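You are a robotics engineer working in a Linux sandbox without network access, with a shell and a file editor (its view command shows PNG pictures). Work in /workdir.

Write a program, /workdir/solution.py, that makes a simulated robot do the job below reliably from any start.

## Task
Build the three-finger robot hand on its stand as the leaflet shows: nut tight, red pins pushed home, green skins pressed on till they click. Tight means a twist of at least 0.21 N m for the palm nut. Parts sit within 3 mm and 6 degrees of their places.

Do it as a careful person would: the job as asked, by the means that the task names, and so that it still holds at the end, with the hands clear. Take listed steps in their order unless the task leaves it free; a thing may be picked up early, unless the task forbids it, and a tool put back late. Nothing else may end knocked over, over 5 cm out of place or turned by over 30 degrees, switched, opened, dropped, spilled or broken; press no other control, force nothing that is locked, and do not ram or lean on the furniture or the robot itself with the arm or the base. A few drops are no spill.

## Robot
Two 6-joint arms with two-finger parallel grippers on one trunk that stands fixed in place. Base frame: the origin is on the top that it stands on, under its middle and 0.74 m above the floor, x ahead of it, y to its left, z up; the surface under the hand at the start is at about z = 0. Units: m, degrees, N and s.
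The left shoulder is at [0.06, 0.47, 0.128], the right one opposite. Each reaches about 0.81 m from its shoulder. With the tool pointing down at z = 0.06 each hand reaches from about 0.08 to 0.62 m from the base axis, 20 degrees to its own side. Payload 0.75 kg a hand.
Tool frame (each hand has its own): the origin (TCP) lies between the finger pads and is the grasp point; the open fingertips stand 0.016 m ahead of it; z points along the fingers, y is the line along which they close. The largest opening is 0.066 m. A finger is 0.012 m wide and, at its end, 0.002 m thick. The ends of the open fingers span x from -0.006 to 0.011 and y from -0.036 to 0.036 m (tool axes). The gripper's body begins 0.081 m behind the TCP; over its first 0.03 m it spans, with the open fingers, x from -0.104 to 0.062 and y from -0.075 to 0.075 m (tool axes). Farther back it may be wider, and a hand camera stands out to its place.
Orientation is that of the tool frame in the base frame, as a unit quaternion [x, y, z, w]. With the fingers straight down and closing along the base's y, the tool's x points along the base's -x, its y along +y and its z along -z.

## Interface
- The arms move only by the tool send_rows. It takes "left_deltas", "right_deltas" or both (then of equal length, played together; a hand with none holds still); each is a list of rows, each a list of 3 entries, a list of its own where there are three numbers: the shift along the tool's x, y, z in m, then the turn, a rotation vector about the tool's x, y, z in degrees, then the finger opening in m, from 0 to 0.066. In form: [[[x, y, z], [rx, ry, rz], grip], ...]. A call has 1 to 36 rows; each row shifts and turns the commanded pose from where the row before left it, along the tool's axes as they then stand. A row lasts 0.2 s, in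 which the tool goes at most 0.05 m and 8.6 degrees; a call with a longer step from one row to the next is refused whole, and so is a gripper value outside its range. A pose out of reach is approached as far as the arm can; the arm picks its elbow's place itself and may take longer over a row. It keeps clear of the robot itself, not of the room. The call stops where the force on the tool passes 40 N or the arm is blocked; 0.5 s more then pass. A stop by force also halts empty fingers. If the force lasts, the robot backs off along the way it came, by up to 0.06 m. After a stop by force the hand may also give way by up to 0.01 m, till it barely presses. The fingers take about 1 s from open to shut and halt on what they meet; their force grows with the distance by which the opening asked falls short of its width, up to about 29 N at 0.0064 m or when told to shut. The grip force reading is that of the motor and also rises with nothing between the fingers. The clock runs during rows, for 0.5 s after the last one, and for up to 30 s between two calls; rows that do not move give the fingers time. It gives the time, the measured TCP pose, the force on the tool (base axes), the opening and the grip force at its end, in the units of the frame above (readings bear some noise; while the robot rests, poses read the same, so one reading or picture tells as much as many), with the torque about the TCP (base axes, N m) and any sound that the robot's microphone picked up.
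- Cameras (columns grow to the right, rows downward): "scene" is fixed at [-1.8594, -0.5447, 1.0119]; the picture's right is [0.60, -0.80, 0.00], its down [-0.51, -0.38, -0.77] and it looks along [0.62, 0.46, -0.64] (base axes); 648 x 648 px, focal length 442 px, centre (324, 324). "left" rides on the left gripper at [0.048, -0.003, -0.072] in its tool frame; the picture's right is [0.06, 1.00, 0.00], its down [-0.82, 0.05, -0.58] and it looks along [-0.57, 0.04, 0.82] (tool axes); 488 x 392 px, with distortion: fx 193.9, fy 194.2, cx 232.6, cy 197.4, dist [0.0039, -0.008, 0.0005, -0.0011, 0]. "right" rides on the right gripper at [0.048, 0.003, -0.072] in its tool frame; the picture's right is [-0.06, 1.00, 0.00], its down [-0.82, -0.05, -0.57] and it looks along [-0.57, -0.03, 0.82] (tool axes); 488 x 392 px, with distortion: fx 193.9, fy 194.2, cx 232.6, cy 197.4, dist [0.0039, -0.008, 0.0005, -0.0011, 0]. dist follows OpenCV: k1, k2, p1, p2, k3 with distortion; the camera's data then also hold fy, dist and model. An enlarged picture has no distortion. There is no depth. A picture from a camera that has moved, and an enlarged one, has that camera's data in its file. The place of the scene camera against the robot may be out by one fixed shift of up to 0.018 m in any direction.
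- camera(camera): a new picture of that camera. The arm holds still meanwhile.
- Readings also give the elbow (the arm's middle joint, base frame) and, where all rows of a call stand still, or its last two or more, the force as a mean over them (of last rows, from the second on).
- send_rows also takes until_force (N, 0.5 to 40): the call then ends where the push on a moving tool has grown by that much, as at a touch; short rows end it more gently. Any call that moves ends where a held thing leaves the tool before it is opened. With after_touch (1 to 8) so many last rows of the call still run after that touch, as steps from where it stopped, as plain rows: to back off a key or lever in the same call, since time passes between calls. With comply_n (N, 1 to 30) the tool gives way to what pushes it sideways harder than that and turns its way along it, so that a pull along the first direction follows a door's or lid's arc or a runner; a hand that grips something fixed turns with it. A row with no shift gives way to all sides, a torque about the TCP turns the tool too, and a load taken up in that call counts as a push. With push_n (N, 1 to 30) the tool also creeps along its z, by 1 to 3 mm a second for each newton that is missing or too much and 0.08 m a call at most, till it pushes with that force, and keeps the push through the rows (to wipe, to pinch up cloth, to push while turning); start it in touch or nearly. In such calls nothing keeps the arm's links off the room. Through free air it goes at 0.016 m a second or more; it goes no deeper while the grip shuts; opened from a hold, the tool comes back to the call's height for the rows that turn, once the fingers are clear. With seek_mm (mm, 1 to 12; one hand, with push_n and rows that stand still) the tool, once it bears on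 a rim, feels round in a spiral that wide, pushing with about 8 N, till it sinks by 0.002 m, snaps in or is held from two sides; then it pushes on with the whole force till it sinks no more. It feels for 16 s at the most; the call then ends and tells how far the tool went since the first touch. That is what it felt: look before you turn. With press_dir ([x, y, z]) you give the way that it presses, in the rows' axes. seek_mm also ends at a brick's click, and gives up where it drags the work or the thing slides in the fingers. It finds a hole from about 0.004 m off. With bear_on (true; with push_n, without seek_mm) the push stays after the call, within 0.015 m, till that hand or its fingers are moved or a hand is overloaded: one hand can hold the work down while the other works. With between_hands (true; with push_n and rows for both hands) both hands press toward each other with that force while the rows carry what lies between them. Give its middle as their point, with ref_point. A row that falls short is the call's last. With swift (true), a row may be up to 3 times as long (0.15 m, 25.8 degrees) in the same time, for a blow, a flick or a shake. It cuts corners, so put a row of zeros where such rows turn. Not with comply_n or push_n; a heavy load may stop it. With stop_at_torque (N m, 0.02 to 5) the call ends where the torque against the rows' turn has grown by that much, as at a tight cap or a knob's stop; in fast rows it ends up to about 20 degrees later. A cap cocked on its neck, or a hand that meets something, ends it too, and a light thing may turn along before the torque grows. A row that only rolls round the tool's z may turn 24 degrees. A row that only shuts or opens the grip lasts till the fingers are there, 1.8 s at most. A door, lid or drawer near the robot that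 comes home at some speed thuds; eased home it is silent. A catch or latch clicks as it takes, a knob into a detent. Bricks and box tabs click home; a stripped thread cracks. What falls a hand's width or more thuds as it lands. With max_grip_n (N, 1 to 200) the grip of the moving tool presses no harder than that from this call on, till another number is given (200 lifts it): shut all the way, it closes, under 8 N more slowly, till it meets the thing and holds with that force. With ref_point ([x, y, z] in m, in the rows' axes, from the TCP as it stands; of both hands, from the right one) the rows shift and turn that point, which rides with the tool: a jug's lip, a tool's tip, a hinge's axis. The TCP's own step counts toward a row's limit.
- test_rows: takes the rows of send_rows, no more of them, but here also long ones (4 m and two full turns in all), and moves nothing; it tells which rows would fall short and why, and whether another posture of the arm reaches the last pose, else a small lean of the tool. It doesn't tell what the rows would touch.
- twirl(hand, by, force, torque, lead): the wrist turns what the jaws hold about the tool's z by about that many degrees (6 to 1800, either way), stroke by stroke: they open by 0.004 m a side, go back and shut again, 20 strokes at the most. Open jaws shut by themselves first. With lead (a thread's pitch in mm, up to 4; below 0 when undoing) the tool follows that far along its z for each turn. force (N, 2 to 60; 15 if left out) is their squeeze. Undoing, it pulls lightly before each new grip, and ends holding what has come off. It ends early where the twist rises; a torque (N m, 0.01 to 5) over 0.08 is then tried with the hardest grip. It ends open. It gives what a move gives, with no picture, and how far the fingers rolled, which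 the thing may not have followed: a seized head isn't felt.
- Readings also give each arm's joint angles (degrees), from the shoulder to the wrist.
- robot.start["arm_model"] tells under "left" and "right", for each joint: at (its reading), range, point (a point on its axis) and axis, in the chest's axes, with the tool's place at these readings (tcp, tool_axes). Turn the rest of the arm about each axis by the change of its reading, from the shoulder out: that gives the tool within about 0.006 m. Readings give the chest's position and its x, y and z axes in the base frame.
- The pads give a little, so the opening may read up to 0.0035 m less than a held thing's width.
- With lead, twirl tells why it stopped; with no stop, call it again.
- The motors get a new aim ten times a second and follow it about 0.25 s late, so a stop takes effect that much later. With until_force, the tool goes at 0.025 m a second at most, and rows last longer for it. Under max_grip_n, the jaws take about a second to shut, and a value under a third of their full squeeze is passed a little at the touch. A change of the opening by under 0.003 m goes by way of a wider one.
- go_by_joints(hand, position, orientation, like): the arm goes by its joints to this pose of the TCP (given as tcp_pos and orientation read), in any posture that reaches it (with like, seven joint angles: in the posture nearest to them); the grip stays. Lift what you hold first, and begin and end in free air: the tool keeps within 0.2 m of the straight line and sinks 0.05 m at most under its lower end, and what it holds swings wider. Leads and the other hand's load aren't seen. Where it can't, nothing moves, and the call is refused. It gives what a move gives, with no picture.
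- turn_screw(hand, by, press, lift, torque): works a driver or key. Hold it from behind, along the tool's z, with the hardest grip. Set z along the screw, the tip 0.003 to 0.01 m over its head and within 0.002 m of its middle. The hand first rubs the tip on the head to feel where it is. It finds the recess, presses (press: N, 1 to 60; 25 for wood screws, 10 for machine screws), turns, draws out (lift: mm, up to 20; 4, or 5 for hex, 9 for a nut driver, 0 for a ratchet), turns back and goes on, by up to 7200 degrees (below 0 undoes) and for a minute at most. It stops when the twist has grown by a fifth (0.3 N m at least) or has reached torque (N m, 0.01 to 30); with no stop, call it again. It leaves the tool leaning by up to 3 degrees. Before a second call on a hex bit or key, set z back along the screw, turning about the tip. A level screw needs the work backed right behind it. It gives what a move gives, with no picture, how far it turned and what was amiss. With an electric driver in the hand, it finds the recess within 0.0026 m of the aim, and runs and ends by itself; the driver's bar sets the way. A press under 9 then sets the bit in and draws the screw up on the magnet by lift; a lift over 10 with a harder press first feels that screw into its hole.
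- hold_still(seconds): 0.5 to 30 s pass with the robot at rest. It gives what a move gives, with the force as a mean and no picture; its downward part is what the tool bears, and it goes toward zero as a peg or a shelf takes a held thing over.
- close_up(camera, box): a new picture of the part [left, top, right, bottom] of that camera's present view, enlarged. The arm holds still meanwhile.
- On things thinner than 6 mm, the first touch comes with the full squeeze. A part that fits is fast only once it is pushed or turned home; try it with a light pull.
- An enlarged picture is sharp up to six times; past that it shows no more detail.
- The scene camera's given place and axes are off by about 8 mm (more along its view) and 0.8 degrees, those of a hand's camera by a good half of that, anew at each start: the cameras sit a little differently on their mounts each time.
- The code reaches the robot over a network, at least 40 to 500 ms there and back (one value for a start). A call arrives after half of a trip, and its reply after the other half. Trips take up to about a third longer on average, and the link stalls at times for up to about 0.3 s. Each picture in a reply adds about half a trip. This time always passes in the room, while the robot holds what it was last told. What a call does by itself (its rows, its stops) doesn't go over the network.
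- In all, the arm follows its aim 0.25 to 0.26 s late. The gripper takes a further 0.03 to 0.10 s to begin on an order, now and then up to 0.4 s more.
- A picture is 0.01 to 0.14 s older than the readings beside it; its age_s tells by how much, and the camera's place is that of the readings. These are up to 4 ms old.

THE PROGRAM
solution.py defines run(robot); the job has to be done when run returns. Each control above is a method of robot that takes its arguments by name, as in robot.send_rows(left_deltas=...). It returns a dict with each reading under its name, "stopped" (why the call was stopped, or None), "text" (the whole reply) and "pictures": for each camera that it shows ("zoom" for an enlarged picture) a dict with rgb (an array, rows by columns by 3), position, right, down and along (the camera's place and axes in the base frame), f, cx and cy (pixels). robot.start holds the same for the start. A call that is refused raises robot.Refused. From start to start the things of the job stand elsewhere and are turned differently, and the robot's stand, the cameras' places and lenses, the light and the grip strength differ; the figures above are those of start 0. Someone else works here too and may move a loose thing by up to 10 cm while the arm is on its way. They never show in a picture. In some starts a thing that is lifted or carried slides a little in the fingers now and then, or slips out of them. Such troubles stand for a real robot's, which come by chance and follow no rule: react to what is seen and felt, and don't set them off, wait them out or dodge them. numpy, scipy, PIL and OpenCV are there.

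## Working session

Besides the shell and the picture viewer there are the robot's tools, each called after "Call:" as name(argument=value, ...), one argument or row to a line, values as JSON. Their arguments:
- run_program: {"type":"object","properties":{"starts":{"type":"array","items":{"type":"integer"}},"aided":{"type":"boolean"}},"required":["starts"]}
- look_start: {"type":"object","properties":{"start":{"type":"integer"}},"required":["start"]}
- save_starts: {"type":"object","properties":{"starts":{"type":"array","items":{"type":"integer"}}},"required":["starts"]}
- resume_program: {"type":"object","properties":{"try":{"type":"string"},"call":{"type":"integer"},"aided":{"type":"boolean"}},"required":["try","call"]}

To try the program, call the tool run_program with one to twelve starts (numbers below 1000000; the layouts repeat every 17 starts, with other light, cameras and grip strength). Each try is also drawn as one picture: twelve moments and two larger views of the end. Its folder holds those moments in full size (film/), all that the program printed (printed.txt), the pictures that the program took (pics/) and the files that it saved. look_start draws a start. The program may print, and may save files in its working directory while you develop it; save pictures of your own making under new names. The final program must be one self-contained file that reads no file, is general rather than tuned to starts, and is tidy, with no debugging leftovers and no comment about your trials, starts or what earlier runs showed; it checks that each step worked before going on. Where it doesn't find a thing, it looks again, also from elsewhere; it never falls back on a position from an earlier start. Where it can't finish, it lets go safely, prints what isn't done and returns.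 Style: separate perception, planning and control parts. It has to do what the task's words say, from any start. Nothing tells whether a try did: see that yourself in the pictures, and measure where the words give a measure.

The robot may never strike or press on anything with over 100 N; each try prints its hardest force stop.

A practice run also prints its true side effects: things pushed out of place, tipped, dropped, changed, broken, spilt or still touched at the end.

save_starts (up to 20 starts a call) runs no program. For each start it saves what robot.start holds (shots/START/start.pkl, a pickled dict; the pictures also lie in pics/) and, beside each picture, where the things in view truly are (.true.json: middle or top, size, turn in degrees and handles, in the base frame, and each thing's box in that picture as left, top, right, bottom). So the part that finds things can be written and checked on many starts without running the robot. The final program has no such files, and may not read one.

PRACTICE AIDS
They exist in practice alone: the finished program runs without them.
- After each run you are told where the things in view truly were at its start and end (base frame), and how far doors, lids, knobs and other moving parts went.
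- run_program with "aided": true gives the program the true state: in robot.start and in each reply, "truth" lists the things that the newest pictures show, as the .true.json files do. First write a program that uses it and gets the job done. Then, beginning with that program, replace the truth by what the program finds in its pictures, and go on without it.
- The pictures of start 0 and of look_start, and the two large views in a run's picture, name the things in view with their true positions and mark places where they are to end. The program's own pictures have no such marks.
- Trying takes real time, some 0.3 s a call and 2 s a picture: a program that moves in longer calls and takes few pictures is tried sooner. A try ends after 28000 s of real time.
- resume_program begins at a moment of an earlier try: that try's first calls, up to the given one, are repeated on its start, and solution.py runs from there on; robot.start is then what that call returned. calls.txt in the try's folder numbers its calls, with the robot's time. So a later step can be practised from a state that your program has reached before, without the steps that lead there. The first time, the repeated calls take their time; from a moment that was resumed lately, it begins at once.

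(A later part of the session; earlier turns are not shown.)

```bash
cd /workdir && cat src/c_vision.py src/d_eye.py
```

```text
# ======================================================================================
# Perception: pictures and fitting shapes to them
# ======================================================================================

class Picture:
    """One undistorted picture of a hand camera."""

    def __init__(self, data):
        rgb = np.ascontiguousarray(data["rgb"])
        self.f = float(data["f"])
        self.centre = np.array([data["cx"], data["cy"]], float) - 0.5
        if data.get("dist") is not None:
            lens = np.array([[self.f, 0, self.centre[0]], [0, data.get("fy", self.f), self.centre[1]], [0, 0, 1]])
            ideal = np.array([[self.f, 0, self.centre[0]], [0, self.f, self.centre[1]], [0, 0, 1]])
            maps = cv2.initUndistortRectifyMap(lens, np.array(data["dist"], float), None, ideal, rgb.shape[1::-1], cv2.CV_32F)
            rgb = cv2.remap(rgb, *maps, cv2.INTER_CUBIC, borderMode=cv2.BORDER_REPLICATE)
        self.rgb = rgb
        self.size = np.array(rgb.shape[1::-1])
        self.tones = cv2.GaussianBlur(np.sqrt(rgb.astype(np.float32) + 12) * 16, (0, 0), 0.7)
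        self.grain = max(float(np.median(np.linalg.norm(np.diff(self.tones, axis=1), axis=2))), 0.25)

    def project(self, points):
        return self.centre + self.f * points[..., :2] / np.maximum(points[..., 2:], 1.0)

    def rays(self, pixels):
        pixels = (np.asarray(pixels, float) - self.centre) / self.f
        return np.concatenate([pixels, np.ones_like(pixels[..., :1])], axis=-1)

    def holds(self, pixels, margin=3):
        return ((pixels > margin) & (pixels < self.size - 1 - margin)).all(axis=-1)

    def sample(self, image, pixels):
        pixels = np.asarray(pixels, np.float32)
        return cv2.remap(image, pixels[..., 0], pixels[..., 1], cv2.INTER_LINEAR, borderMode=cv2.BORDER_REPLICATE)

    def contrast(self, pixels, normals, reach):
        """How strong an edge lies across each normal, in grains, at whole pixels up to the reach."""
        steps = np.arange(-reach - 1, reach + 2)
        line = pixels[:, None] + normals[:, None] * steps[None, :, None]
        along = (normals[:, ::-1] * (1, -1))[:, None]
        tones = sum(self.sample(self.tones, line + along * side) for side in (-1.5, 0, 1.5)) / 3
        return np.linalg.norm(tones[:, 2:] - tones[:, :-2], axis=2) / (2 * self.grain)

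    def crossings(self, pixels, normals, reach):
        """The edges along each normal: their distances and how far each can be trusted."""
        strength = self.contrast(pixels, normals, reach + 1)
        before, here, after = strength[:, :-2], strength[:, 1:-1], strength[:, 2:]
        peak = (here >= before) & (here > after)
        distance = np.arange(-reach, reach + 1) + 0.5 * (before - after) / np.minimum(before - 2 * here + after, -1e-6)
        trust = np.clip((here - 1.0) / 2.5, 0, 1) * np.sqrt(here / np.maximum(here.max(1, keepdims=True), 1e-6))
        return distance, np.where(peak, trust, 0)


def visible_edges(shape, pose, blockers=()):
    """Edge points and tangents of the posed shape that the camera sees, in the shape's frame."""
    points, tangents = shape.edges(inverse(pose)[:3, 3])
    seen = carry(pose, points)
    keep = (seen[:, 2] > 15) & (np.abs(seen[:, :2]) < 1.4 * seen[:, 2:]).all(1)
    for other, other_pose in blockers:
        back = inverse(other_pose)
        keep[keep] = ~other.hides(carry(back, seen[keep]), back[:3, 3], grown=0.4)
    return points[keep], tangents[keep]


def edges_in(picture, pose, points, tangents):
    """Those edge points that lie in the picture, with their pixels and normals there."""
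    seen = carry(pose, points)
    pixels = picture.project(seen)
    along = picture.project(seen + 0.1 * tangents @ pose[:3, :3].T) - pixels
    keep = picture.holds(pixels) & (np.linalg.norm(along, axis=1) > 0.012 * picture.f / seen[:, 2])
    return points[keep], pixels[keep], unit(along[keep])[:, ::-1] * (1, -1)


class Fit:
    """A shape's pose in the camera's frame, with the share of its edges that the pictures bear out."""

    def __init__(self, pose, score=0.0, count=0, doubt=None):
        self.pose, self.score, self.count, self.doubt = pose, score, count, doubt


def fit_shape(shape, guess, pictures, leeway, about=None, blockers=(), reaches=(8, 4, 2, 2), start=None):
    """Moves a shape onto the edges in pictures that were all taken from one place.

    leeway: how far the guess may be out, along and about the axes of the frame `about`.
    """
    about = guess if about is None else about
    local = inverse(about) @ guess
    state = np.zeros(6) if start is None else offset_of(inverse(about) @ start @ inverse(local))
    stiffness = np.diag(1 / np.square(np.asarray(leeway, float)))
    pose = about @ frame(state[:3], state[3:]) @ local
    found = Fit(pose)
    for reach in reaches:
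        edges = visible_edges(shape, pose, blockers)
        sets = []
        for picture in pictures:
            points, pixels, normals = edges_in(picture, pose, *edges)
            if len(points):
                sets.append((picture, points, pixels, normals, *picture.crossings(pixels, normals, reach)))
        if sum(len(entry[1]) for entry in sets) < 12:
            return Fit(pose)
        for width in np.linspace(0.6, 0.35, 4) * reach:
            system, pull, agreed = stiffness.copy(), -stiffness @ state, []
            for picture, points, pixels, normals, distance, trust in sets:
                seen = carry(pose, points)
                errors = distance - ((picture.project(seen) - pixels) * normals).sum(1)[:, None]
                weights = trust * np.exp(-0.5 * np.square(errors / width))
                best = (np.arange(len(points)), weights.argmax(1))
                error, weight = errors[best], weights[best] / (2.0 * width) ** 2
                slope = np.c_[normals, -(normals * seen[:, :2]).sum(1) / seen[:, 2]] * picture.f / seen[:, 2:]
                slope, arm = slope @ about[:3, :3], carry(inverse(about), seen) - state[:3]
                jacobian = np.c_[slope, np.radians(np.cross(arm, slope))]
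                system += jacobian.T @ (jacobian * weight[:, None])
                pull += jacobian.T @ (weight * error)
                agreed.append(np.minimum(2 * trust[best], 1) * (np.abs(error) < 1.0))
            state = state + np.linalg.solve(system, pull)
            pose = about @ frame(state[:3], state[3:]) @ local
        agreed = np.concatenate(agreed)
        found = Fit(pose, agreed.mean(), len(agreed), np.linalg.inv(system))
    return found


def slide_onto(shape, guess, picture, reach, blockers=(), tries=3):
    """Poses at which the shape, slid across the picture by up to reach pixels, lies best on its edges."""
    points, pixels, normals = edges_in(picture, guess, *visible_edges(shape, guess, blockers))
    if len(points) < 12:
        return [guess]
    every = max(1, len(points) // 400)
    pixels, normals = pixels[::every], normals[::every]
    span = int(reach * 1.42) + 2
    strength = np.clip((picture.contrast(pixels, normals, span) - 1.0) / 4, 0, 1).astype(np.float32)
    strength = cv2.GaussianBlur(strength, (7, 1), 1.5)
    grid = np.stack(np.meshgrid(*[np.arange(-reach, reach + 1)] * 2), axis=-1)
    index = np.rint(grid.reshape(-1, 2) @ normals.T).astype(int) + span
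    votes = strength[np.arange(len(pixels)), index].mean(1).reshape(grid.shape[:2]).astype(np.float32)
    peaks = np.argwhere(votes >= cv2.dilate(votes, np.ones((7, 7))))
    peaks = sorted(peaks, key=lambda peak: -votes[tuple(peak)])[:tries]
    depth = carry(guess, points)[:, 2].mean()
    return [shift(*(grid[tuple(peak)] * depth / picture.f)) @ guess for peak in peaks
            if votes[tuple(peak)] > 0.7 * votes[tuple(peaks[0])]]


def edge_maps(picture, slack):
    """For eight directions, how near each pixel lies to an edge that runs across that direction."""
    dx, dy = (cv2.Sobel(picture.tones, cv2.CV_32F, *order, scale=0.125) for order in ((1, 0), (0, 1)))
    xx, xy, yy = (dx * dx).sum(2), (dx * dy).sum(2), (dy * dy).sum(2)
    direction = 0.5 * np.arctan2(2 * xy, xx - yy)
    strength = np.clip((np.sqrt(xx + yy) / picture.grain - 1.0) / 4, 0, 1)
    disc = cv2.getStructuringElement(cv2.MORPH_ELLIPSE, (2 * slack - 1, 2 * slack - 1))
    maps = []
    for angle in np.arange(8) * np.pi / 8:
        aligned = strength * np.clip((np.cos(2 * (direction - angle)) - 0.6) / 0.25, 0, 1)
        near = cv2.GaussianBlur(cv2.dilate(aligned.astype(np.float32), disc), (0, 0), 0.6 * slack)
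        maps.append(np.pad(near - 0.7 * cv2.blur(near, (12 * slack + 1,) * 2), 1))
    return np.array(maps)


def scan_for(shape, poses, camera, picture, reach, blockers=(), slack=3, tries=5):
    """The best places for a shape that rests in one of these poses, slid over the bench by up to reach."""
    maps, back, found = edge_maps(picture, slack), inverse(camera), []
    step = slack * carry(back, poses[0][:3, 3])[2] / picture.f
    line = np.arange(-int(reach / step), int(reach / step) + 1) * step
    slides = np.stack(np.meshgrid(line, line, [0.0]), axis=-1).reshape(-1, 3)
    free = np.ones(maps.shape[1:], bool)
    for other, other_pose in blockers:
        pixels = np.stack(np.meshgrid(*[np.arange(0, n, 4) for n in picture.size]), axis=-1)
        rays = carry(inverse(other_pose), 400 * picture.rays(pixels).reshape(-1, 3))
        hidden = other.hides(rays, inverse(other_pose)[:3, 3], grown=1.0).reshape(pixels.shape[:2])
        free &= cv2.resize(hidden.astype(np.uint8), free.shape[::-1]) == 0
    maps = maps * free
    for pose in poses:
        points, tangents = shape.edges(inverse(back @ pose)[:3, 3])
        every = max(1, len(points) // 250)
        seen, tangents = carry(back @ pose, points[::every]), tangents[::every] @ (back @ pose)[:3, :3].T
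        along = picture.project(seen + 0.1 * tangents) - picture.project(seen)
        sector = np.rint(np.arctan2(-along[:, 0], along[:, 1]) * 8 / np.pi).astype(int) % 8
        moved = seen.astype(np.float32) + (slides @ back[:3, :3].T).astype(np.float32)[:, None]
        pixels = np.clip(picture.project(moved) + 1.5, 0, picture.size + 1).astype(int)
        votes = maps[sector, pixels[..., 1], pixels[..., 0]].mean(1).reshape(len(line), -1)
        peaks = np.flatnonzero(votes >= cv2.dilate(votes, np.ones((5, 5))))
        found += [(votes.flat[peak], shift(*slides[peak]) @ pose) for peak in peaks[np.argsort(-votes.flat[peaks])[:tries]]]
    found.sort(key=lambda entry: -entry[0])
    return [pose for _, pose in found[:tries]]


def find_mount(picture, gap, nominal):
    """Where the camera truly sits on the hand, from the outlines of the dark fingers in its picture."""
    outlines, tool = make_finger_outlines(gap), inverse(nominal)
    points, pixels, normals = edges_in(picture, tool, *visible_edges(outlines, tool))
    inside = np.c_[np.full(len(points), 1.0), np.sign(points[:, 1]) * (gap / 2 + 6), np.zeros(len(points))]
    normals *= np.sign(((pixels - picture.project(carry(tool, inside))) * normals).sum(1, keepdims=True))
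    shifts = np.stack(np.meshgrid(*[np.arange(-n, n + 0.1, 1.0) for n in (9, 9, 18)]), axis=-1).reshape(-1, 3)
    pixels = picture.project(carry(tool, points)[None] + shifts[:, None])
    light = np.log(cv2.GaussianBlur(picture.rgb.astype(np.float32).mean(2), (0, 0), 1.0) + 10)
    step = picture.sample(light, pixels + 2 * normals) - picture.sample(light, pixels - 2 * normals)
    guess = shift(*shifts[np.clip(step, -0.3, 1.0).mean(1).argmax()]) @ tool
    found = fit_shape(outlines, guess, [picture], (3, 3, 3, 0.3, 0.3, 0.3), reaches=(3, 2, 2))
    return inverse(found.pose), found.score


# ======================================================================================
# Perception: where the hand truly is, and where things are against it
# ======================================================================================

class Calibration:
    """A Kalman filter over the joints' offsets, the fingers' place on the wrist and one landmark's pose."""

    LANDMARK = slice(12, 18)

    def __init__(self, linkage):
        self.linkage = linkage
        self.state = np.zeros(18)
        self.doubt = np.diag(np.square([0.5, 0.7, 1.0, 2.5, 2.5, 2.5, 1.5, 1.5, 1.5, 0.6, 0.6, 0.6] + [1.0] * 6))
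        self.anchor, self.joints = np.eye(4), None

    def tool(self, joints, state=None):
        state = self.state if state is None else state
        return self.linkage.pose(joints + state[:6]) @ frame(state[6:9], state[9:12])

    def joints_for(self, goal, near=None):
        goal = goal @ inverse(frame(self.state[6:9], self.state[9:12]))
        joints = self.linkage.posture(goal) if near is None else self.linkage.solve(goal, near + self.state[:6])
        return None if joints is None else joints - self.state[:6]

    def landmark(self, state=None):
        state = self.state if state is None else state
        return self.anchor @ frame(state[12:15], state[15:18])

    def adopt(self, pose):
        """Begins with a new landmark, of which it is known only that it rests level on the bench."""
        self.anchor, self.joints = shift(*pose[:2, 3]) @ spin(z=heading(pose)), None
        self.state[self.LANDMARK] = self.doubt[self.LANDMARK] = self.doubt[:, self.LANDMARK] = 0
        self.doubt[self.LANDMARK, self.LANDMARK] = np.diag(np.square([50, 50, 1.2, 0.2, 0.2, 20]))

    def learn(self, joints, mount, fit):
        """Takes in a sighting of the landmark, unless it shows that the landmark has been moved."""
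        def misfit(state):
            return offset_of(inverse(self.landmark(state)) @ self.tool(joints, state) @ mount @ fit.pose)

        if self.joints is not None:
            travel = np.linalg.norm(joints - self.joints)
            drift = np.array([0.1, 0.1, 0.1, 0.02, 0.02, 0.04]) * np.sqrt(0.5 + travel / 4)
            self.doubt[self.LANDMARK, self.LANDMARK] += np.diag(np.square(drift))
        self.joints, prior = joints, self.state.copy()
        noise = fit.doubt + np.diag(np.square([0.12, 0.12, 0.15, 0.06, 0.06, 0.06]))
        for _ in range(3):
            error = misfit(self.state)
            slope = np.array([misfit(self.state + 1e-3 * axis) - error for axis in np.eye(18)]).T / 1e-3
            error, weights = error + slope @ (prior - self.state), np.linalg.inv(slope @ self.doubt @ slope.T + noise)
            gain = self.doubt @ slope.T @ weights
            self.state = prior - gain @ error
        self.surprise = error @ weights @ error
        if self.surprise > 150:
            self.state = prior
            return False
        self.doubt -= gain @ slope @ self.doubt
        self.doubt = (self.doubt + self.doubt.T) / 2
        return True


class Eye:
    """The camera of one hand."""

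    def __init__(self, robot, arm):
        self.robot, self.arm = robot, arm
        data = robot.start["pictures"][arm.side]
        nominal = np.eye(4)
        nominal[:3, :3] = Rotation.from_matrix(np.array([data["right"], data["down"], data["along"]]).T).as_matrix()
        nominal[:3, 3] = np.array(data["position"]) * 1000
        self.lens = Picture(data)
        self.mount, self.mount_score = find_mount(self.lens, arm.gap, inverse(arm.pose) @ nominal)

    @property
    def pose(self):
        return self.arm.pose @ self.mount

    def fingers(self):
        return make_fingers(self.arm.gap), inverse(self.mount)

    def take(self, points, margin=6.0, detail=12.0):
        """An enlarged picture round these points of the camera's frame."""
        size = self.lens.size
        pixels = np.clip(self.lens.project(points), 0, size)
        scale = self.lens.f / np.median(points[:, 2])
        low, high = pixels.min(0) - margin * scale, pixels.max(0) + margin * scale
        span = size * np.clip(max(*((high - low) / size), scale / detail), 1 / 6, 1)
        corner = np.clip((low + high - span) / 2, 0, size - span)
        box = [int(round(value)) for value in (*corner, *(corner + span))]
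        return Picture(self.robot.close_up(camera=self.arm.side, box=box)["pictures"]["zoom"])

    def search(self, shape, poses, reach, blockers=()):
        """Finds a landmark anywhere within reach of the first pose; blockers are in the camera's frame."""
        corners = np.array([(x, y, 0) for x in (-reach, reach) for y in (-reach, reach)])
        points = (carry(poses[0], shape.corners())[::20, None] + corners).reshape(-1, 3)
        picture, back = self.take(carry(inverse(self.pose), points)), inverse(self.pose)
        fits = [fit_shape(shape, back @ pose, [picture], (20, 20, 10, 3, 3, 6), blockers=blockers, reaches=(10, 7, 5, 3, 2))
                for pose in scan_for(shape, poses, self.pose, picture, reach, blockers)]
        return max(fits, key=lambda fit: fit.score * np.sqrt(fit.count))

    def sight(self, shape, pose, leeway, blockers=(), reach=12.0, about=None, guesses=(), lowest=-np.inf):
        """Fits a shape that is expected at this pose in the camera's frame or at other guesses, give or take reach.

        lowest: how far along its own z it can at the least be from that pose.
        """
        points = carry(pose, visible_edges(shape, pose, blockers)[0])
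        points = points[self.lens.holds(self.lens.project(points))]
        if len(points) < 12:
            return Fit(pose)
        picture = self.take(points, max(reach / 2, 3), shape.detail)
        pixels = int(reach * picture.f / np.median(points[:, 2]))
        fits = [fit_shape(shape, pose, [picture], leeway, about, blockers, (9, 6, 4, 2, 2), start)
                for guess in (pose, *guesses) for start in slide_onto(shape, guess, picture, pixels, blockers)]
        fits = [fit for fit in fits if (inverse(pose) @ fit.pose)[2, 3] > lowest]
        return max(fits, key=lambda fit: fit.score, default=Fit(pose))
```

```bash
cd /workdir && cat src/d_plan.py src/e_control.py
```

```text
# ======================================================================================
# Planning: grasps and ways
# ======================================================================================

PIN_SHORT = 8.0     # how far short of home a pin is let go, to be pushed the rest of the way
SPARE = 11.0        # how much wider than a part the fingers open to take it


def pointing_down(yaw, pitch=0.0):
    """The tool's turn when its camera faces this way and its fingers lean that far the same way."""
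    return spin(z=yaw) @ spin(y=180 - pitch)


def raised(pose, height):
    return shift(z=height) @ pose


class Approach:
    """The straight way along which one point of the hand comes to its goal; the axis points back from there."""

    def __init__(self, tool, point, axis=(0, 0, 1)):
        self.tool, self.point, self.axis = tool, np.asarray(point, float), np.asarray(axis, float)

    def at(self, gap):
        return shift(*self.axis * gap) @ self.tool

    def miss(self, pose):
        """How far the point still has to go with the hand in this pose, and how far it is beside the way."""
        miss = carry(pose, self.point) - carry(self.tool, self.point)
        return miss @ self.axis, np.linalg.norm(np.cross(miss, self.axis))

    def aside(self, step):
        """One of the ways on a spiral round this one, turned a little as well."""
        goal, size = carry(self.tool, self.point), np.sqrt(step)
        across = carry(frame(turn=137.5 * step * self.axis), unit(np.cross(self.axis, (1, 1, 1))))
        moved = frame(goal + 0.25 * size * across, 0.22 * size * np.sin(2 * step) * self.axis)
        return Approach(moved @ shift(*-goal) @ self.tool, self.point, self.axis)


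def mast_room(tool):
    """How far the gripper's body stays from the mast."""
    return MAST.clearance(carry(tool, BODY))


def base_room(arm, tool, gap):
    """How far the fingers stay from the base of their own arm."""
    points = carry(tool, finger_points(gap))
    return np.maximum(np.linalg.norm(points[:, :2] - arm.linkage.points[0, :2], axis=1) - 110, points[:, 2] - 88).min()


def route(start, goal, height, roll):
    """Positions of the tool, a row each, and the share of its turn: up, round the mast and down."""
    ends = np.array([start[:3, 3], goal[:3, 3]])
    radii, angles = np.linalg.norm(ends[:, :2], axis=1), np.arctan2(ends[:, 1], ends[:, 0])
    wide = roll > 30 or abs(angles[1] - angles[0]) > 0.6
    swing = np.maximum(radii, 165 if wide else 0)
    heights = np.maximum(ends[:, 2], height)
    stops = np.array([(radii[0], angles[0], ends[0, 2], 0), (radii[0], angles[0], heights[0], 0),
                      (swing[0], angles[0], heights[0], 0), (swing[1], angles[1], heights[1], 1),
                      (radii[1], angles[1], heights[1], 1), (radii[1], angles[1], ends[1, 2], 1)])
    rows = []
    for one, other in zip(stops, stops[1:]):
        change = np.abs(other - one)
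        length = np.linalg.norm(change[:3] * (1, swing.max(), 1))
        count = int(np.ceil(max(length / 22, change[3] * roll / 5.5) - 1e-6))
        shares = np.arange(1, count + 1) / max(count, 1)
        for radius, angle, z, share in one + (shares - np.sin(2 * np.pi * shares) / 20)[:, None] * (other - one):
            rows.append(((radius * np.cos(angle), radius * np.sin(angle), z), share))
    return rows or [(ends[1], 1.0)]


def strain(arm, tool, gap=40.0):
    """How awkward a pose of the tool is for the arm: 0 when easy, above 100 when it cannot be had."""
    joints = arm.calibration.joints_for(tool)
    if joints is None:
        return 1000.0
    room, stretch, mast = arm.linkage.room(joints), arm.linkage.stretch(joints), mast_room(tool)
    base = min(base_room(arm, pose, gap) for pose in (tool, arm.linkage.pose(joints)))
    barred = room < 4 or stretch > 0.985 or mast < 3 or base < 1
    return (100.0 * barred + max(0, 20 - room) / 4 + max(0, stretch - 0.89) * 70 + max(0, 25 - mast) / 4
            + max(0, 10 - base) / 1.5)


def viewpoint(arm, target, distance, aside=0.0):
    """A pose from which the camera sees the target clear of the fingers."""
    shoulder = arm.linkage.points[0]
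    ahead = np.degrees(np.arctan2(*(target - shoulder)[1::-1]))
    poses = [(pitch / 10 + abs(turn) / 30, shift(*target) @ pointing_down(ahead + aside + turn, pitch) @ shift(-28, 0, 72 - distance))
             for pitch in (0, 10, 20, 30, 40) for turn in (0, 25, -25, 50, -50)]
    return min(poses, key=lambda entry: entry[0] + strain(arm, entry[1]))[1]


def grasps(kind, resting):
    """The ways to hold a part, as (cost, the tool's pose in the part's frame, the width between the fingers)."""
    if kind is PIN:
        head = inverse(resting) @ shift(*carry(resting, (0, 0, 7))) @ spin(z=heading(resting @ spin(y=90)))
        ways = ((0, 0, 18), (0.5, 0, 14), (2, 0, 10), (3, 180, -16), (3.5, 180, -12), (5, 180, -8))
        return [(cost + roll ** 2 / 120, head @ spin(x=roll) @ shift(z=abs(roll) / 20 - 3) @ pointing_down(yaw, pitch)
                 @ shift(-PAD, 0, -TIPS), kind.width) for roll in (0, 10, -10, 16, -16, 22, -22) for cost, yaw, pitch in ways]
    yaws = range(0, 360, {KNUCKLE: 90, LINK: 90, COVER: 60}.get(kind, 30))
    pitches = {NUT: (0,), COVER: (0, 7, -7, 14, -14)}.get(kind, (0, 10, -10, 20, -20, 30))
    across = 0.0 if kind is NUT else PAD
    return [(abs(pitch) / (4 if kind is COVER else 8), shift(z=kind.tips) @ pointing_down(yaw, pitch) @ shift(-across, 0, -TIPS),
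             21.85 if kind in (KNUCKLE, LINK) and yaw % 180 else kind.width) for yaw in yaws for pitch in pitches]


def seatings(kind, seat, held):
    """The poses in which a part that is held so may go onto its seat."""
    if kind is PIN:
        up, level = -held[2, :3], seat[2, :3]
        upright = np.degrees(np.arctan2(level[1], level[0]) - np.arctan2(up[1], up[0]))
        return [seat @ spin(z=upright + turn) for turn in range(-40, 41, 5)]
    return [seat @ spin(z=turn) for turn in kind.turns or range(0, 360, 15)]


def hovering(kind, seat, skyline):
    """Where a part waits, clear of all that is built, before it goes onto its seat."""
    if kind is PIN:
        return raised(seat @ shift(z=kind.plunge + 9), 25)
    return raised(seat, max(skyline + 10 - seat[2, 3] - kind.foot, kind.plunge + 15))


def best_seating(arm, kind, seat, held, built, skyline):
    """Of those poses, the easiest for the arm, with its cost."""
    fingers = finger_points(kind.width + kind.release - 1, 4)

    def cost(pose):
        tool = pose @ inverse(held)
        room = built.clearance(carry(pose @ shift(z=PIN_SHORT * (kind is PIN)) @ inverse(held), fingers))
        reach = max(strain(arm, tool), strain(arm, hovering(kind, pose, skyline) @ inverse(held)))
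        return reach + 2 * max(0, (1 if kind is COVER else 5) - room) + abs(wrap(heading(tool) - 180)) / 120 + (180 - lean(tool)) / 40

    return min(((cost(pose), pose) for pose in seatings(kind, seat, held)), key=lambda entry: entry[0])


def choose_grasp(arm, kind, resting, seat, built, skyline):
    """The grasp that suits both the place where the part rests and its seat."""
    options, best, least = [], None, 100
    for cost, grasp, width in grasps(kind, resting):
        tool = resting @ grasp
        cost += max(strain(arm, raised(tool, height), width + SPARE) for height in (0, 60))
        options.append((cost + abs(wrap(heading(tool) - 180)) / 180, grasp, width))
    for cost, grasp, width in sorted(options, key=lambda entry: entry[0]):
        if cost < least:
            cost += best_seating(arm, kind, seat, inverse(grasp), built, skyline)[0]
            if cost < least:
                best, least = (grasp, width), cost
    if best is None:
        raise Trouble("no grasp is within reach")
    return best


def stroke_ends(arm):
    """How far the hand can turn back and on about its own axis, clear of the mast and of the joint's ends."""
    def free(angle):
        return abs(arm.joints[5] + angle * arm.linkage.handedness) < 165 and mast_room(arm.pose @ spin(z=angle)) > 10

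    back = on = 0
    while free(back - 5):
        back -= 5
    while free(on + 5):
        on += 5
    return back, on


# ======================================================================================
# Control: one arm with its soft, sticky joints
# ======================================================================================

OPEN = 66.0
STIFFNESS = np.array([43, 265, 227, 78, 37, 10.4])      # of the joints, in N m a radian


class Trouble(Exception):
    """A step did not work."""


class Linkage:
    """The kinematics of one arm, in the terms of its own readings."""

    def __init__(self, start, side):
        model = start["arm_model"][side]
        self.used = [i for i, axis in enumerate(model["axis"]) if np.linalg.norm(axis) > 0.5]
        chest = np.eye(4)
        chest[:3, :3], chest[:3, 3] = np.array(start["chest axes"]).T, np.array(start["chest position"]) * 1000
        self.home = np.array(model["at"])[self.used]
        self.limits = np.array(model["range"])[self.used]
        self.points = carry(chest, np.array(model["point"])[self.used] * 1000)
        self.axes = unit(np.array(model["axis"])[self.used] @ chest[:3, :3].T)
        self.tool = chest @ frame(np.array(model["tcp"]) * 1000,
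                                  Rotation.from_matrix(np.array(model["tool_axes"]).T).as_rotvec(degrees=True))
        self.handedness = np.sign(self.axes[5] @ self.tool[:3, 2])

    def _chain(self, joints):
        pose, points, axes = np.eye(4), [], []
        for point, axis, angle in zip(self.points, self.axes, joints - self.home):
            points.append(carry(pose, point))
            axes.append(pose[:3, :3] @ axis)
            step = frame(turn=axis * angle)
            step[:3, 3] = point - step[:3, :3] @ point
            pose = pose @ step
        return pose @ self.tool, np.array(points), np.array(axes)

    def pose(self, joints):
        return self._chain(joints)[0]

    def jacobian(self, joints):
        pose, points, axes = self._chain(joints)
        return np.vstack([np.radians(np.cross(axes, pose[:3, 3] - points)).T, axes.T])

    def solve(self, goal, near):
        """The joint angles for a pose, found from a posture near it."""
        joints = np.array(near, float)
        for _ in range(60):
            pose, points, axes = self._chain(joints)
            error = np.r_[goal[:3, 3] - pose[:3, 3], turn_of(goal @ inverse(pose))]
            if np.abs(error).max() < 1e-4:
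                return joints
            jacobian = np.vstack([np.radians(np.cross(axes, pose[:3, 3] - points)).T, axes.T])
            step = np.linalg.solve(jacobian.T @ jacobian + 1e-4 * np.eye(6), jacobian.T @ error)
            joints += step * min(1.0, 20 / np.abs(step).max())
        return None

    def posture(self, goal):
        """The elbow-up joint angles for a pose that points roughly down, or None."""
        sense = self.axes[0, 2]
        azimuth = np.degrees(np.arctan2(*(goal[:2, 3] - self.points[0, :2])[::-1]))
        joints = np.array([sense * azimuth, 0, 100, 0, 80, 0.0])
        upright = self.pose(joints)
        joints[5] = self.handedness * heading(inverse(upright) @ goal)
        joints = self.solve(goal, joints)
        return None if joints is None else wrap(joints)

    def stretch(self, joints):
        """The distance from shoulder to wrist, as a share of the longest."""
        shoulder, elbow, _, wrist = self._chain(joints)[1][1:5]
        return np.linalg.norm(wrist - shoulder) / (np.linalg.norm(elbow - shoulder) + np.linalg.norm(wrist - elbow))

    def drawn_in(self, pose):
        """The pose itself, or else leaning outward as far as it takes for the wrist to be within reach."""
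        shoulder, elbow, _, wrist = self.points[1:5]
        longest = np.linalg.norm(elbow - shoulder) + np.linalg.norm(wrist - elbow)
        wrist, pose = carry(inverse(self.tool), wrist), pose.copy()
        step = frame(turn=0.25 * unit(np.cross(pose[:3, 3] - shoulder, (0, 0, 1))))[:3, :3]
        for _ in range(160):
            if np.linalg.norm(carry(pose, wrist) - shoulder) < 0.986 * longest:
                break
            pose[:3, :3] = step @ pose[:3, :3]
        return pose

    def reach(self, joints):
        """How far out from the shoulder the wrist is."""
        points = self._chain(joints)[1]
        return np.linalg.norm((points[4] - points[1])[:2])

    def room(self, joints):
        """How far the posture stays from the nearest end stop."""
        if joints is None:
            return -180.0
        return np.minimum(joints - self.limits[:, 0], self.limits[:, 1] - joints).min()


class Friction:
    """How far each joint's command has to lead it before it breaks loose; learnt from where moves end."""

    def __init__(self, linkage):
        self.linkage = linkage
        self.scale = np.ones(6)
        self.doubt = np.tile(np.diag([0.2 ** 2, 0.2 ** 2]), (6, 1, 1))      # of each joint's command and scale

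    def sag(self, joints):
        """The lead that makes up for the arm's weight."""
        return np.array([0, (105 - self.linkage.reach(joints)) / 290, -0.37, 0, 0, 0])

    def band(self, joints):
        return self.scale * (0.15, 0.3 + self.linkage.reach(joints) / 555, 0.42, 0.1, 0.2, 0.18)

    def lose_track(self):
        self.doubt[:, 0, 1] = self.doubt[:, 1, 0] = 0
        self.doubt[:, 0, 0] = 0.3 ** 2

    def learn(self, joints, travel, way, lead):
        """After a free move that pulled joints this way with this lead: how far the command is out."""
        usual, error = self.band(joints) / self.scale, np.zeros(6)
        scatter = np.square(np.linalg.pinv(self.linkage.jacobian(joints))) @ np.square([0.55] * 3 + [0.1] * 3)
        self.doubt += np.diag([0.02 + 0.002 * travel, 0.005 + 0.0003 * travel]) ** 2
        for j in np.flatnonzero(way):
            slope = np.array([1.0, way[j] * usual[j]])
            gain = self.doubt[j] @ slope / (slope @ self.doubt[j] @ slope + scatter[j] + 0.06 ** 2)
            error[j], growth = gain * (lead[j] - way[j] * usual[j] * self.scale[j])
            self.scale[j] = np.clip(self.scale[j] + growth, 0.5, 2.0)
            self.doubt[j] -= np.outer(gain, slope @ self.doubt[j])
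        return error


class Arm:
    """Moves one hand. Its poses are true ones: the readings mended by the calibration."""

    def __init__(self, robot, side):
        self.robot, self.side = robot, side
        self.linkage = Linkage(robot.start, side)
        self.calibration = Calibration(self.linkage)
        self.friction = Friction(self.linkage)
        self.heard = []
        self.read(robot.start)
        self.command = self.joints + 0.75 * self.friction.sag(self.joints)
        self.opening = min(self.gap, OPEN)

    def read(self, reply):
        self.reply = reply
        pose = np.eye(4)
        pose[:3, :3] = Rotation.from_quat(reply[self.side + "_orientation"]).as_matrix()
        pose[:3, 3] = np.array(reply[self.side + "_tcp_pos"]) * 1000
        rough = np.array(reply[self.side + "_joint angles"])[self.linkage.used]
        exact = self.linkage.solve(pose, rough)
        self.joints = rough if exact is None else exact
        self.gap = reply[self.side + "_finger_gap"] * 1000
        self.force = np.array(reply[self.side + "_force"])
        self.heard += [reply["heard"]] if reply.get("heard") else []
        self.twist = np.array(reply[self.side + "_torque"]) @ pose[:3, 2]
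        return reply

    @property
    def pose(self):
        return self.calibration.tool(self.joints)

    def send(self, commands, **options):
        """Plays commanded postures, a row each, from the command that stands."""
        poses = [self.linkage.pose(joints) for joints in [self.command] + list(commands)]
        steps = []
        for one, other in zip(poses, poses[1:]):
            step = offset_of(inverse(one) @ other)
            count = int(max(np.linalg.norm(step[:3]) / 45, np.linalg.norm(step[3:]) / 8)) + 1
            stops = [frame(share * step[:3], share * step[3:]) for share in np.linspace(0, 1, count + 1)]
            steps += [offset_of(inverse(last) @ stop).round(5) for last, stop in zip(stops, stops[1:])]
        return self.send_steps(steps, commands[-1], **options)

    def send_steps(self, steps, command, **options):
        """Plays steps of the tool that lead to this commanded posture; tells whether all of them ran."""
        rows = [[(step[:3] / 1000).tolist(), step[3:].tolist(), self.opening / 1000] for step in steps]
        for first in range(0, len(rows), 36):
            try:
                reply = self.read(self.robot.send_rows(**{self.side + "_deltas": rows[first:first + 36]}, **options))
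            except self.robot.Refused as refusal:
                raise Trouble(f"a move was refused: {refusal}")
            if reply["stopped"]:
                self.start_afresh()
                return False
        self.command = command
        return True

    def start_afresh(self):
        """After a stop the robot takes the pose that it has as its command."""
        self.command = self.joints.copy()
        self.friction.lose_track()

    def relax(self):
        """Takes off whatever force the command still puts on the hand."""
        slack = self.joints + self.friction.sag(self.joints)
        if (np.abs(self.command - slack) > self.friction.band(self.joints) + 0.2).any():
            self.send([slack] * 3)

    def grip(self, opening):
        self.opening = float(np.clip(opening, 0, OPEN))
        self.send([self.command])

    def play(self, path, free=True, ease=True, load=np.zeros(6)):
        """Follows postures with the command leading by the friction; with ease it ends with the joints slack."""
        friction, before = self.friction, self.joints
        last, way, commands = before, np.zeros(6), []
        for row, joints in enumerate(path, 1):
            moving = np.abs(joints - last) > 0.06
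            way, last = np.where(moving, np.sign(joints - last), way), np.where(moving, joints, last)
            commands.append(joints + friction.sag(joints) + way * friction.band(joints) + load * row / len(path))
        pace = np.abs(path[-1] - ([before] * 3 + list(path))[-4]).max()
        slack = [path[-1] + friction.sag(path[-1])] * ease
        if not self.send(commands + commands[-1:] * int(np.clip(2 + pace / 1.5, 2, 7)) + slack):
            raise Trouble(f"a move was stopped: {self.reply['stopped']}")
        if free:
            if np.abs(path[-1] - self.joints).max() > 4:
                self.start_afresh()
                raise Trouble("a move fell short")
            moved = self.joints - before
            slid = (np.abs(moved) > 0.3) | (way * (path[-1] - self.joints) > 0.3)
            lead = commands[-1] - self.joints - friction.sag(self.joints)
            self.command = self.command - friction.learn(self.joints, np.abs(moved).max(), way * slid, lead)

    def posture_for(self, pose, near):
        joints = self.calibration.joints_for(self.linkage.drawn_in(pose), near)
        if self.linkage.room(joints) < 1:
            raise Trouble("a pose is out of the arm's reach")
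        return joints

    def path_through(self, poses, speed):
        """Postures, a row each, along straight lines through these poses."""
        path, pose = [self.joints], self.pose
        for goal in poses:
            step = offset_of(inverse(pose) @ goal)
            count = int(max(np.linalg.norm(step[:3]) / (0.2 * speed), np.linalg.norm(step[3:]) / 6)) + 1
            for share in np.arange(1, count + 1) / count:
                path.append(self.posture_for(pose @ frame(share * step[:3], share * step[3:]), path[-1]))
            pose = goal
        return path[1:]

    def move(self, *poses, speed=80.0, **options):
        self.play(self.path_through(poses, speed), **options)

    def travel(self, goal, height):
        """Goes to a distant pose, at this height at least and round the mast."""
        end, path = self.posture_for(goal, None), []
        for position, share in route(self.pose, goal, height, np.abs(end - self.joints)[3:].max()):
            joints = self.joints + share * (end - self.joints)
            pose = self.calibration.tool(joints)
            pose[:3, 3] = position
            path.append(self.posture_for(pose, joints))
        self.play(path)

    def roll(self, angle, pace, rest=2, **options):
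        """Turns the last joint alone, clockwise as the tool points, by this many degrees a row."""
        count, command = max(1, int(np.ceil(abs(angle) / pace))), self.command.copy()
        command[5] += angle * self.linkage.handedness
        return self.send_steps(np.outer([angle / count] * count + [0.0] * rest, np.eye(6)[5]), command, **options)

    # ---- along an approach; a gap is what is left of it ----

    def left_of(self, way):
        return way.miss(self.pose)[0]

    def settle(self, way, gap, within, **options):
        """Nudges the hand till it is at this gap and that near the way, asking less each time."""
        for slack in np.linspace(1, 3, 11):
            along, beside = way.miss(self.pose)
            if beside < within * slack and abs(along - gap) < 1.2 * slack:
                break
            self.move(way.at(gap), speed=40, **options)

    def lower(self, way, goal):
        """Goes on in short steps, and so with a light force, as long as the hand follows; gives the gap."""
        aimed = gap = self.left_of(way)
        while aimed > goal and gap < aimed + 2.3:
            aimed = max(gap - 7, goal)
            self.move(way.at(aimed), speed=12, free=False, ease=False)
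            gap = self.left_of(way)
        return gap

    def peck(self, way, rim, tries):
        """Starts what is held into a hole whose rim is at this gap; on the rim it lifts and tries a little aside."""
        for step in range(tries):
            beside = way.aside(step)
            self.settle(beside, rim + 3, 0.7)
            if self.lower(beside, max(rim - 10, 0)) < 0.8 * rim - 1:
                return beside
            self.move(Approach(self.pose, way.point, way.axis).at(rim + 3 - self.left_of(way)), speed=30, free=False)
        raise Trouble("it does not go in")

    def press(self, way, goal, force):
        """Goes on towards this gap and presses with a force, which stays on; gives the gap."""
        jacobian = self.linkage.jacobian(self.joints)
        levers = np.degrees(jacobian[:3].T) + np.cross(jacobian[3:].T, self.pose[:3, :3] @ way.point)
        load = np.degrees(levers @ way.axis * -force / 1000 / STIFFNESS)
        path = self.path_through([way.at(goal)], 15)
        self.play(path + path[-1:] * (4 - len(path)), free=False, ease=False, load=load)
        return self.left_of(way)
```

```bash
cd /workdir && cat dev/devtools.py dev/build.sh dev/lg.sh dev/lib.py dev/v.py dev/sub.py dev/exp_palm.py; ls runs/025_start109; cat runs/025_start109/printed.txt | tail
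```

```text
# ---- dev only ----
import pickle, time
np.set_printoptions(precision=2, suppress=True, linewidth=200)
def log(*a):
    with open("log.txt", "a") as f: print(*a, file=f)
_n = [0]
def snapshot(pic, items, blockers=(), name=""):
    im = cv2.resize(pic.rgb, None, fx=1.5, fy=1.5, interpolation=cv2.INTER_CUBIC)
    for shape, pose in items:
        pts, px, nr = edges_in(pic, pose, *visible_edges(shape, pose, blockers))
        if not len(pts): continue
        d, t = pic.crossings(px, nr, 2)
        ok = ((np.abs(d) < 1) & (t > 0.25)).any(1)
        for (u, v), o in zip((px + 0.5) * 1.5 - 0.5, ok):
            cv2.circle(im, (int(round(u * 16)), int(round(v * 16))), 12, (0, 255, 0) if o else (255, 0, 255), -1, cv2.LINE_AA, 4)
    im = np.ascontiguousarray(im[::-1, ::-1, ::-1])
    _n[0] += 1
    cv2.putText(im, "%d %s" % (_n[0], name), (4, 18), 0, 0.6, (0, 255, 255), 2)
    cv2.imwrite("v%03d.jpg" % _n[0], im)
    return _n[0]
_take, _sight, _search, _send = Eye.take, Eye.sight, Eye.search, Arm.send_steps
def take(self, *a, **k):
    self.last = _take(self, *a, **k); return self.last
def sight(self, shape, pose, leeway, blockers=(), reach=12.0, about=None, guesses=(), lowest=-np.inf):
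    self.last = None
    k = dict(reach=reach, about=about, guesses=guesses, lowest=lowest)
    fit = _sight(self, shape, pose, leeway, blockers, **k)
    if self.last is not None:
        n = snapshot(self.last, [(shape, fit.pose)], blockers, "%.2f" % fit.score)
        pickle.dump((self.last.rgb, self.last.f, self.last.centre, vars(shape), pose, leeway, [(vars(b), p) for b, p in blockers], k, fit.pose, self.pose), open("s%03d.pkl" % n, "wb"))
        log("  sight v%03d x%.1f score %.2f n %d" % (n, self.last.f / 194, fit.score, fit.count), "off", offset_of(inverse(pose) @ fit.pose))
    return fit
def search(self, shape, poses, reach, blockers=(), **k):
    t = time.process_time()
    fit = _search(self, shape, poses, reach, blockers, **k)
    n = snapshot(self.last, [(shape, fit.pose)], blockers, "search %.2f" % fit.score)
    pickle.dump((self.last.rgb, self.last.f, self.last.centre, vars(shape), poses, reach, [(vars(b), p) for b, p in blockers], k, fit.pose, self.pose), open("s%03d.pkl" % n, "wb"))
    log("  search v%03d score %.2f n %d" % (n, fit.score, fit.count), offset_of(self.pose @ fit.pose), "%.1fs" % (time.process_time() - t))
    return fit
def send(self, commands, command, **k):
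    went = _send(self, commands, command, **k)
    r = self.reply
    extra = [l for l in r["text"].split("\n") if not l.startswith(("left", "right", "chest", "clock", "truth"))]
    log("    t%.0f %s rows %d at" % (r["clock"], self.side[0], len(commands)), self.pose[:3, 3], "lead", self.command - self.joints - self.friction.sag(self.joints), "F", self.force, "gap %.1f" % self.gap, k or "", r["stopped"] or "", " ".join(extra)[:300])
    return went
Eye.take, Eye.sight, Eye.search, Arm.send_steps = take, sight, search, send

import io, base64, zlib
class Counted:
    def __init__(self, robot, n=0):
        self._r, self.n, self.start, self.Refused = robot, n, robot.start, robot.Refused
        self.seen_truth = {}
    def __getattr__(self, name):
        f = getattr(self._r, name)
        def g(**k):
            r = f(**k); self.n += 1
            snd = {k2: v for k2, v in r.items() if not k2.startswith(("left", "right", "chest")) and k2 not in ("clock", "text", "pictures", "truth", "stopped")}
            if name == "close_up" and r.get("truth"):
                with open("truth.txt", "a") as f2:
                    for e in r["truth"]: print(self.n, "t%.0f" % r.get("clock", -1), "v%03d" % (_n[0] + 1), e["name"], np.array(e["centre"]) * 1000, e.get("yaw"), e.get("tilt"), file=f2)
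            if snd and name != "close_up": log("  EXTRA", self.n, str(snd)[:300])
            if name not in ("send_rows", "close_up", "camera"):
                extra = [l for l in r["text"].split("\n") if not l.startswith(("left", "right", "chest", "clock", "truth"))]
                log("  CALL", self.n, name, k, r.get("stopped"), " | ".join(extra)[:600])
            return r
        return g
KINDS = {k.name: k for k in (KNUCKLE, COVER, NUT, LINK, PIN, CORE, SKIN)}
def checkpoint(robot, obj, parts, name):
    class P(pickle.Pickler):
        def persistent_id(self, o):
            if o is robot: return ("robot",)
            if isinstance(o, type) and globals().get(o.__name__) is o and o is not Rotation: return ("class", o.__name__)
            if isinstance(o, Kind): return ("kind", o.name)
            if isinstance(o, Part): return ("part", [p is o for p in parts].index(True), {k: v for k, v in vars(o).items() if k not in ("kind", "seat", "slot")})
            if isinstance(o, Picture): return ("lens", o.f, o.centre, o.size)
            if isinstance(o, dict) and "pictures" in o: return ("reply",)
    b = io.BytesIO(); P(b).dump(obj)
    open("ck_%s_%d.bin" % (name, robot.n), "wb").write(zlib.compress(b.getvalue()))
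    log("CHECKPOINT", name, robot.n)
def restore(robot, blob, parts):
    class U(pickle.Unpickler):
        def persistent_load(self, i):
            if i[0] == "robot": return robot
            if i[0] == "class": return globals()[i[1]]
            if i[0] == "kind": return KINDS[i[1]]
            if i[0] == "part": vars(parts[i[1]]).update(i[2]); return parts[i[1]]
            if i[0] == "reply": return robot.start
            p = Picture.__new__(Picture); p.f, p.centre, p.size = i[1:]; return p
    return U(io.BytesIO(zlib.decompress(base64.b64decode(blob)))).load()
def truth_of(robot, name=None):
    r = robot.camera(camera="scene")
    return [(t["name"], t["centre"], t["yaw"], t["tilt"], t["foot_top_z"]) for t in r.get("truth", []) if name is None or name in t["name"]]
RESUME = None


def _wrap(cls, name, after=None, before=None):
    f = getattr(cls, name)
    def g(self, *a, **k):
        if before: before(self, *a)
        try:
            r = f(self, *a, **k)
        except Trouble as t:
            log("TROUBLE in", name, t); raise
        if after: after(self, r, *a)
        return r
    setattr(cls, name, g)
def _begin(h, p, *a): log("PART", p.kind.name, h.everything.index(p), p.state, "t%.0f" % h.arm.reply["clock"], "call", h.arm.robot.n)
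for _m in ("fetch", "fit", "finish", "look_for"): _wrap(Hand, _m, before=_begin)
_wrap(Hand, "take_hold", lambda h, r, *a: log("HOLD", r, offset_of(h.held) if r else "", "gap %.1f" % h.arm.gap, h.arm.reply[h.arm.side + "_grasp_force"], "lean %.0f" % (180 - lean(h.arm.pose)), "base %.0f" % base_room(h.arm, h.arm.pose, 35), h.arm.joints))
def _mis(arm, way):
    m = carry(arm.pose, way.point) - carry(way.tool, way.point)
    return "gap %.1f beside %s" % (m @ way.axis, m - (m @ way.axis) * way.axis)
_wrap(Hand, "aim", lambda h, way, p: log("AIMED", _mis(h.arm, way), "lean %.0f" % (180 - lean(h.arm.pose)), "room %.1f" % h.built().clearance(carry(way.at(PIN_SHORT * (p.kind is PIN)), finger_points(h.arm.gap, 4))), "strain %.1f" % strain(h.arm, h.arm.pose), "stand", h.stand[:2, 3], "%.1f" % heading(h.stand), "scale", h.arm.friction.scale))
_wrap(Arm, "lower", lambda a, r, way, g: log("LOWER to %.0f" % g, _mis(a, way)))
_wrap(Arm, "peck", lambda a, r, way, *x: log("ENTER", _mis(a, way)))
_wrap(Arm, "settle", lambda a, r, way, g, w: log("  settled at %.1f" % g, _mis(a, way)))
_wrap(Hand, "press", lambda h, r, p, way: log("PRESS", _mis(h.arm, way), h.arm.heard))
_wrap(Hand, "inspect", lambda h, r, p: log("INSPECT", None if r is None else offset_of(r)))
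_wrap(Hand, "regrip_nut", lambda h, r, *a: log("REGRIP", "%.2f" % r, "gap %.1f" % h.arm.gap))
_wrap(Hand, "tighten", lambda h, r: log("TWIST %.3f" % r))
_wrap(Calibration, "learn", lambda c, r, *a: log("  learn %.0f" % c.surprise, c.state[:12]) if c.surprise > 20 else None)
_install, _run, _hands = install, run, []
def install(hand, part):
    if hand not in _hands: _hands.append(hand)
    if part.state == "built": return
    _install(hand, part)
    checkpoint(hand.arm.robot, _hands, hand.everything, "%02d" % hand.everything.index(part))
def resume(robot):
    palm, digits = leaflet()
    parts = palm + digits
    hands = restore(robot, RESUME[1], parts)
    for k, (side, board, share) in enumerate((("left", make_knuckle_kit(), palm), ("right", make_finger_kit(), digits))):
        if k + 1 < len(hands): continue
        if k < len(hands):
            hand = hands[k]; hand.board, hand.parts, hand.everything = board, share, parts
            hand.eye.mount_score = 1
        else:
            hand = Hand(robot, side, board, share, parts); hand.find_kit(); hand.find_stand(stand)
        _hands[:] = hands[:k]
        try:
            for part in share: install(hand, part)
        finally:
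            leave(hand)
        stand = hand.stand
def final_truth(robot):
    seen = dict(robot.seen_truth)
    for e in robot.camera(camera="scene").get("truth", []):
        log("END", e["name"], np.array(e["centre"]) * 1000, e.get("yaw"), e.get("tilt"))
def run(robot):
    import traceback
    robot = Counted(robot, RESUME[0] if RESUME else 0)
    try:
        (main if "main" in globals() else resume if RESUME else _run)(robot)
    except Exception as e:
        log(traceback.format_exc())
        print("EXC", repr(e)[:150])
    final_truth(robot)
#!/bin/bash
# build.sh [files...] [runs/X/ck_name_N.bin]
cd /workdir; cat src/*.py > solution.py
for f in "$@"; do
  case $f in
    *.bin) n=${f##*_}; echo "RESUME = (${n%.bin}, '$(base64 -w0 $f)')" >> solution.py;;
    *) cat $f >> solution.py;;
  esac
done
python3 -m py_compile solution.py && echo built
#!/bin/bash
# lg.sh RUN_start 'from regex' nlines [all]
f=$(ls -d /workdir/runs/$1)/log.txt
if [ -n "$4" ]; then c="cat"; else c="grep -v ^....t[0-9]"; fi
$c $f | awk -v r="$2" '$0 ~ r {on=1} on' | sed 's/  */ /g; s/\[ /[/g' | cut -c1-${W:-170} | head -$3
import glob, os, pickle, sys
import numpy as np, cv2
np.set_printoptions(precision=2, suppress=True, linewidth=200)
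_src = ''.join(open(f).read() for f in sorted(glob.glob('/workdir/src/*.py')))
exec(compile(_src, 'src', 'exec'), globals())

def cam_pose(p):
    T = np.eye(4)
    T[:3, :3] = Rotation.from_matrix(np.array([p['right'], p['down'], p['along']]).T).as_matrix()
    T[:3, 3] = np.array(p['position']) * 1000
    return T

def overlay(pic, items, scale=2, blockers=(), gain=1.0, crop=None):
    im = np.clip(255 * (pic.rgb / 255.) ** (1 / gain), 0, 255).astype(np.uint8)
    im = cv2.resize(im, None, fx=scale, fy=scale, interpolation=cv2.INTER_CUBIC)
    for k, (shape, pose) in enumerate(items):
        others = [it for j, it in enumerate(items) if j != k] + list(blockers)
        pts, px, nr = edges_in(pic, pose, *visible_edges(shape, pose, others))
        if not len(pts): continue
        d, t = pic.crossings(px, nr, 2)
        ok = ((np.abs(d) < 1) & (t > 0.25)).any(1)
        for (u, v), o in zip((px + 0.5) * scale - 0.5, ok):
            cv2.circle(im, (int(round(u * 16)), int(round(v * 16))), 14, (0, 255, 0) if o else (255, 0, 255), -1, cv2.LINE_AA, 4)
    if crop is not None:
        im = im[int(crop[1]*scale):int(crop[3]*scale), int(crop[0]*scale):int(crop[2]*scale)]
    return im[::-1, ::-1]

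def sheet(ims, cols=2, out='/tmp/m.png', labels=None):
    h = max(i.shape[0] for i in ims); w = max(i.shape[1] for i in ims)
    rows = (len(ims) + cols - 1) // cols
    M = np.zeros((h * rows, w * cols, 3), np.uint8)
    for k, i in enumerate(ims):
        y, x = (k // cols) * h, (k % cols) * w
        M[y:y + i.shape[0], x:x + i.shape[1]] = i
        cv2.putText(M, str(labels[k] if labels else k), (x + 3, y + 14), 0, 0.5, (255, 255, 0), 1)
    cv2.imwrite(out, M[..., ::-1])

def tool_pose(r, h):
    T = np.eye(4); T[:3, :3] = Rotation.from_quat(r[h + '_orientation']).as_matrix(); T[:3, 3] = np.array(r[h + '_tcp_pos']) * 1000
    return T

def load_sight(path):
    rgb, f, centre, shape, pose, leeway, blockers, k, fitted, cam = pickle.load(open(path, 'rb'))
    def mk(v):
        s = Shape(); s.__dict__.update(v); return s
    pic = Picture(dict(rgb=rgb, f=f, cx=centre[0] + 0.5, cy=centre[1] + 0.5))
    return pic, mk(shape), pose, leeway, [(mk(b), p) for b, p in blockers], k, fitted, cam
#!/usr/bin/env python3
# v.py RUNPREFIX cols scale n1 n2 ... : montage of debug views -> /tmp/m.png
import sys, glob, cv2, numpy as np
d = sorted(glob.glob('/workdir/runs/' + sys.argv[1] + '*'))[0]; cols = int(sys.argv[2]); sc = float(sys.argv[3])
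ns = []
for a in sys.argv[4:]:
    ns += list(range(int(a.split('-')[0]), int(a.split('-')[-1]) + 1))
ims = [cv2.imread('%s/v%03d.jpg' % (d, n)) for n in ns]
ims = [cv2.resize(i, None, fx=sc, fy=sc, interpolation=cv2.INTER_AREA) for i in ims if i is not None]
h = max(i.shape[0] for i in ims); w = max(i.shape[1] for i in ims)
M = np.zeros((h * ((len(ims) + cols - 1) // cols), w * cols, 3), np.uint8)
for k, i in enumerate(ims): M[k // cols * h:k // cols * h + i.shape[0], k % cols * w:k % cols * w + i.shape[1]] = i
cv2.imwrite('/tmp/m.png', M)
def sub(p, a, b):
    p = '/workdir/' + p
    s = open(p).read(); assert s.count(a) == 1, (p, s.count(a), a); open(p, 'w').write(s.replace(a, b))
A, B, C, D, P, E, F = ['src/' + n + '.py' for n in 'a_geometry b_parts c_vision d_eye d_plan e_control f_job'.split()]

_leaflet = leaflet
def leaflet():
    palm, digits = _leaflet()
    return palm[:4], []
def main(robot):
    palm, _ = _leaflet()
    hand = Hand(robot, "left", make_knuckle_kit(), palm, palm)
    hand.find_kit(); hand.find_stand(shift(175, -35))
    for part in palm[:4]: install(hand, part)
calls.txt
ck_00_33.bin
ck_01_60.bin
film
film.png
log.txt
pics
printed.txt
s001.pkl
s002.pkl
s003.pkl
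s004.pkl
s005.pkl
s006.pkl
s007.pkl
s008.pkl
s009.pkl
s010.pkl
s011.pkl
s012.pkl
s013.pkl
s014.pkl
s015.pkl
s016.pkl
s017.pkl
s018.pkl
s019.pkl
s020.pkl
s021.pkl
s022.pkl
s023.pkl
s024.pkl
s025.pkl
s026.pkl
s027.pkl
s028.pkl
s029.pkl
s030.pkl
s031.pkl
s032.pkl
s033.pkl
s034.pkl
s035.pkl
s036.pkl
s037.pkl
s038.pkl
s039.pkl
s040.pkl
s041.pkl
s042.pkl
s043.pkl
s044.pkl
s045.pkl
s046.pkl
s047.pkl
s048.pkl
s049.pkl
s050.pkl
s051.pkl
s052.pkl
s053.pkl
solution.py
v001.jpg
v002.jpg
v003.jpg
v004.jpg
v005.jpg
v006.jpg
v007.jpg
v008.jpg
v009.jpg
v010.jpg
v011.jpg
v012.jpg
v013.jpg
v014.jpg
v015.jpg
v016.jpg
v017.jpg
v018.jpg
v019.jpg
v020.jpg
v021.jpg
v022.jpg
v023.jpg
v024.jpg
v025.jpg
v026.jpg
v027.jpg
v028.jpg
v029.jpg
v030.jpg
v031.jpg
v032.jpg
v033.jpg
v034.jpg
v035.jpg
v036.jpg
v037.jpg
v038.jpg
v039.jpg
v040.jpg
v041.jpg
v042.jpg
v043.jpg
v044.jpg
v045.jpg
v046.jpg
v047.jpg
v048.jpg
v049.jpg
v050.jpg
v051.jpg
v052.jpg
v053.jpg
knuckle: it is not in its place
knuckle: it is not in its place
knuckle: it is not in its place
knuckle: it is not in its place
knuckle: it is not in its place
knuckle: it is not in its place
knuckle: it is not in its place
knuckle: it is not in its place
knuckle: it is not in its place
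EXC Trouble('it is not in its place')
```

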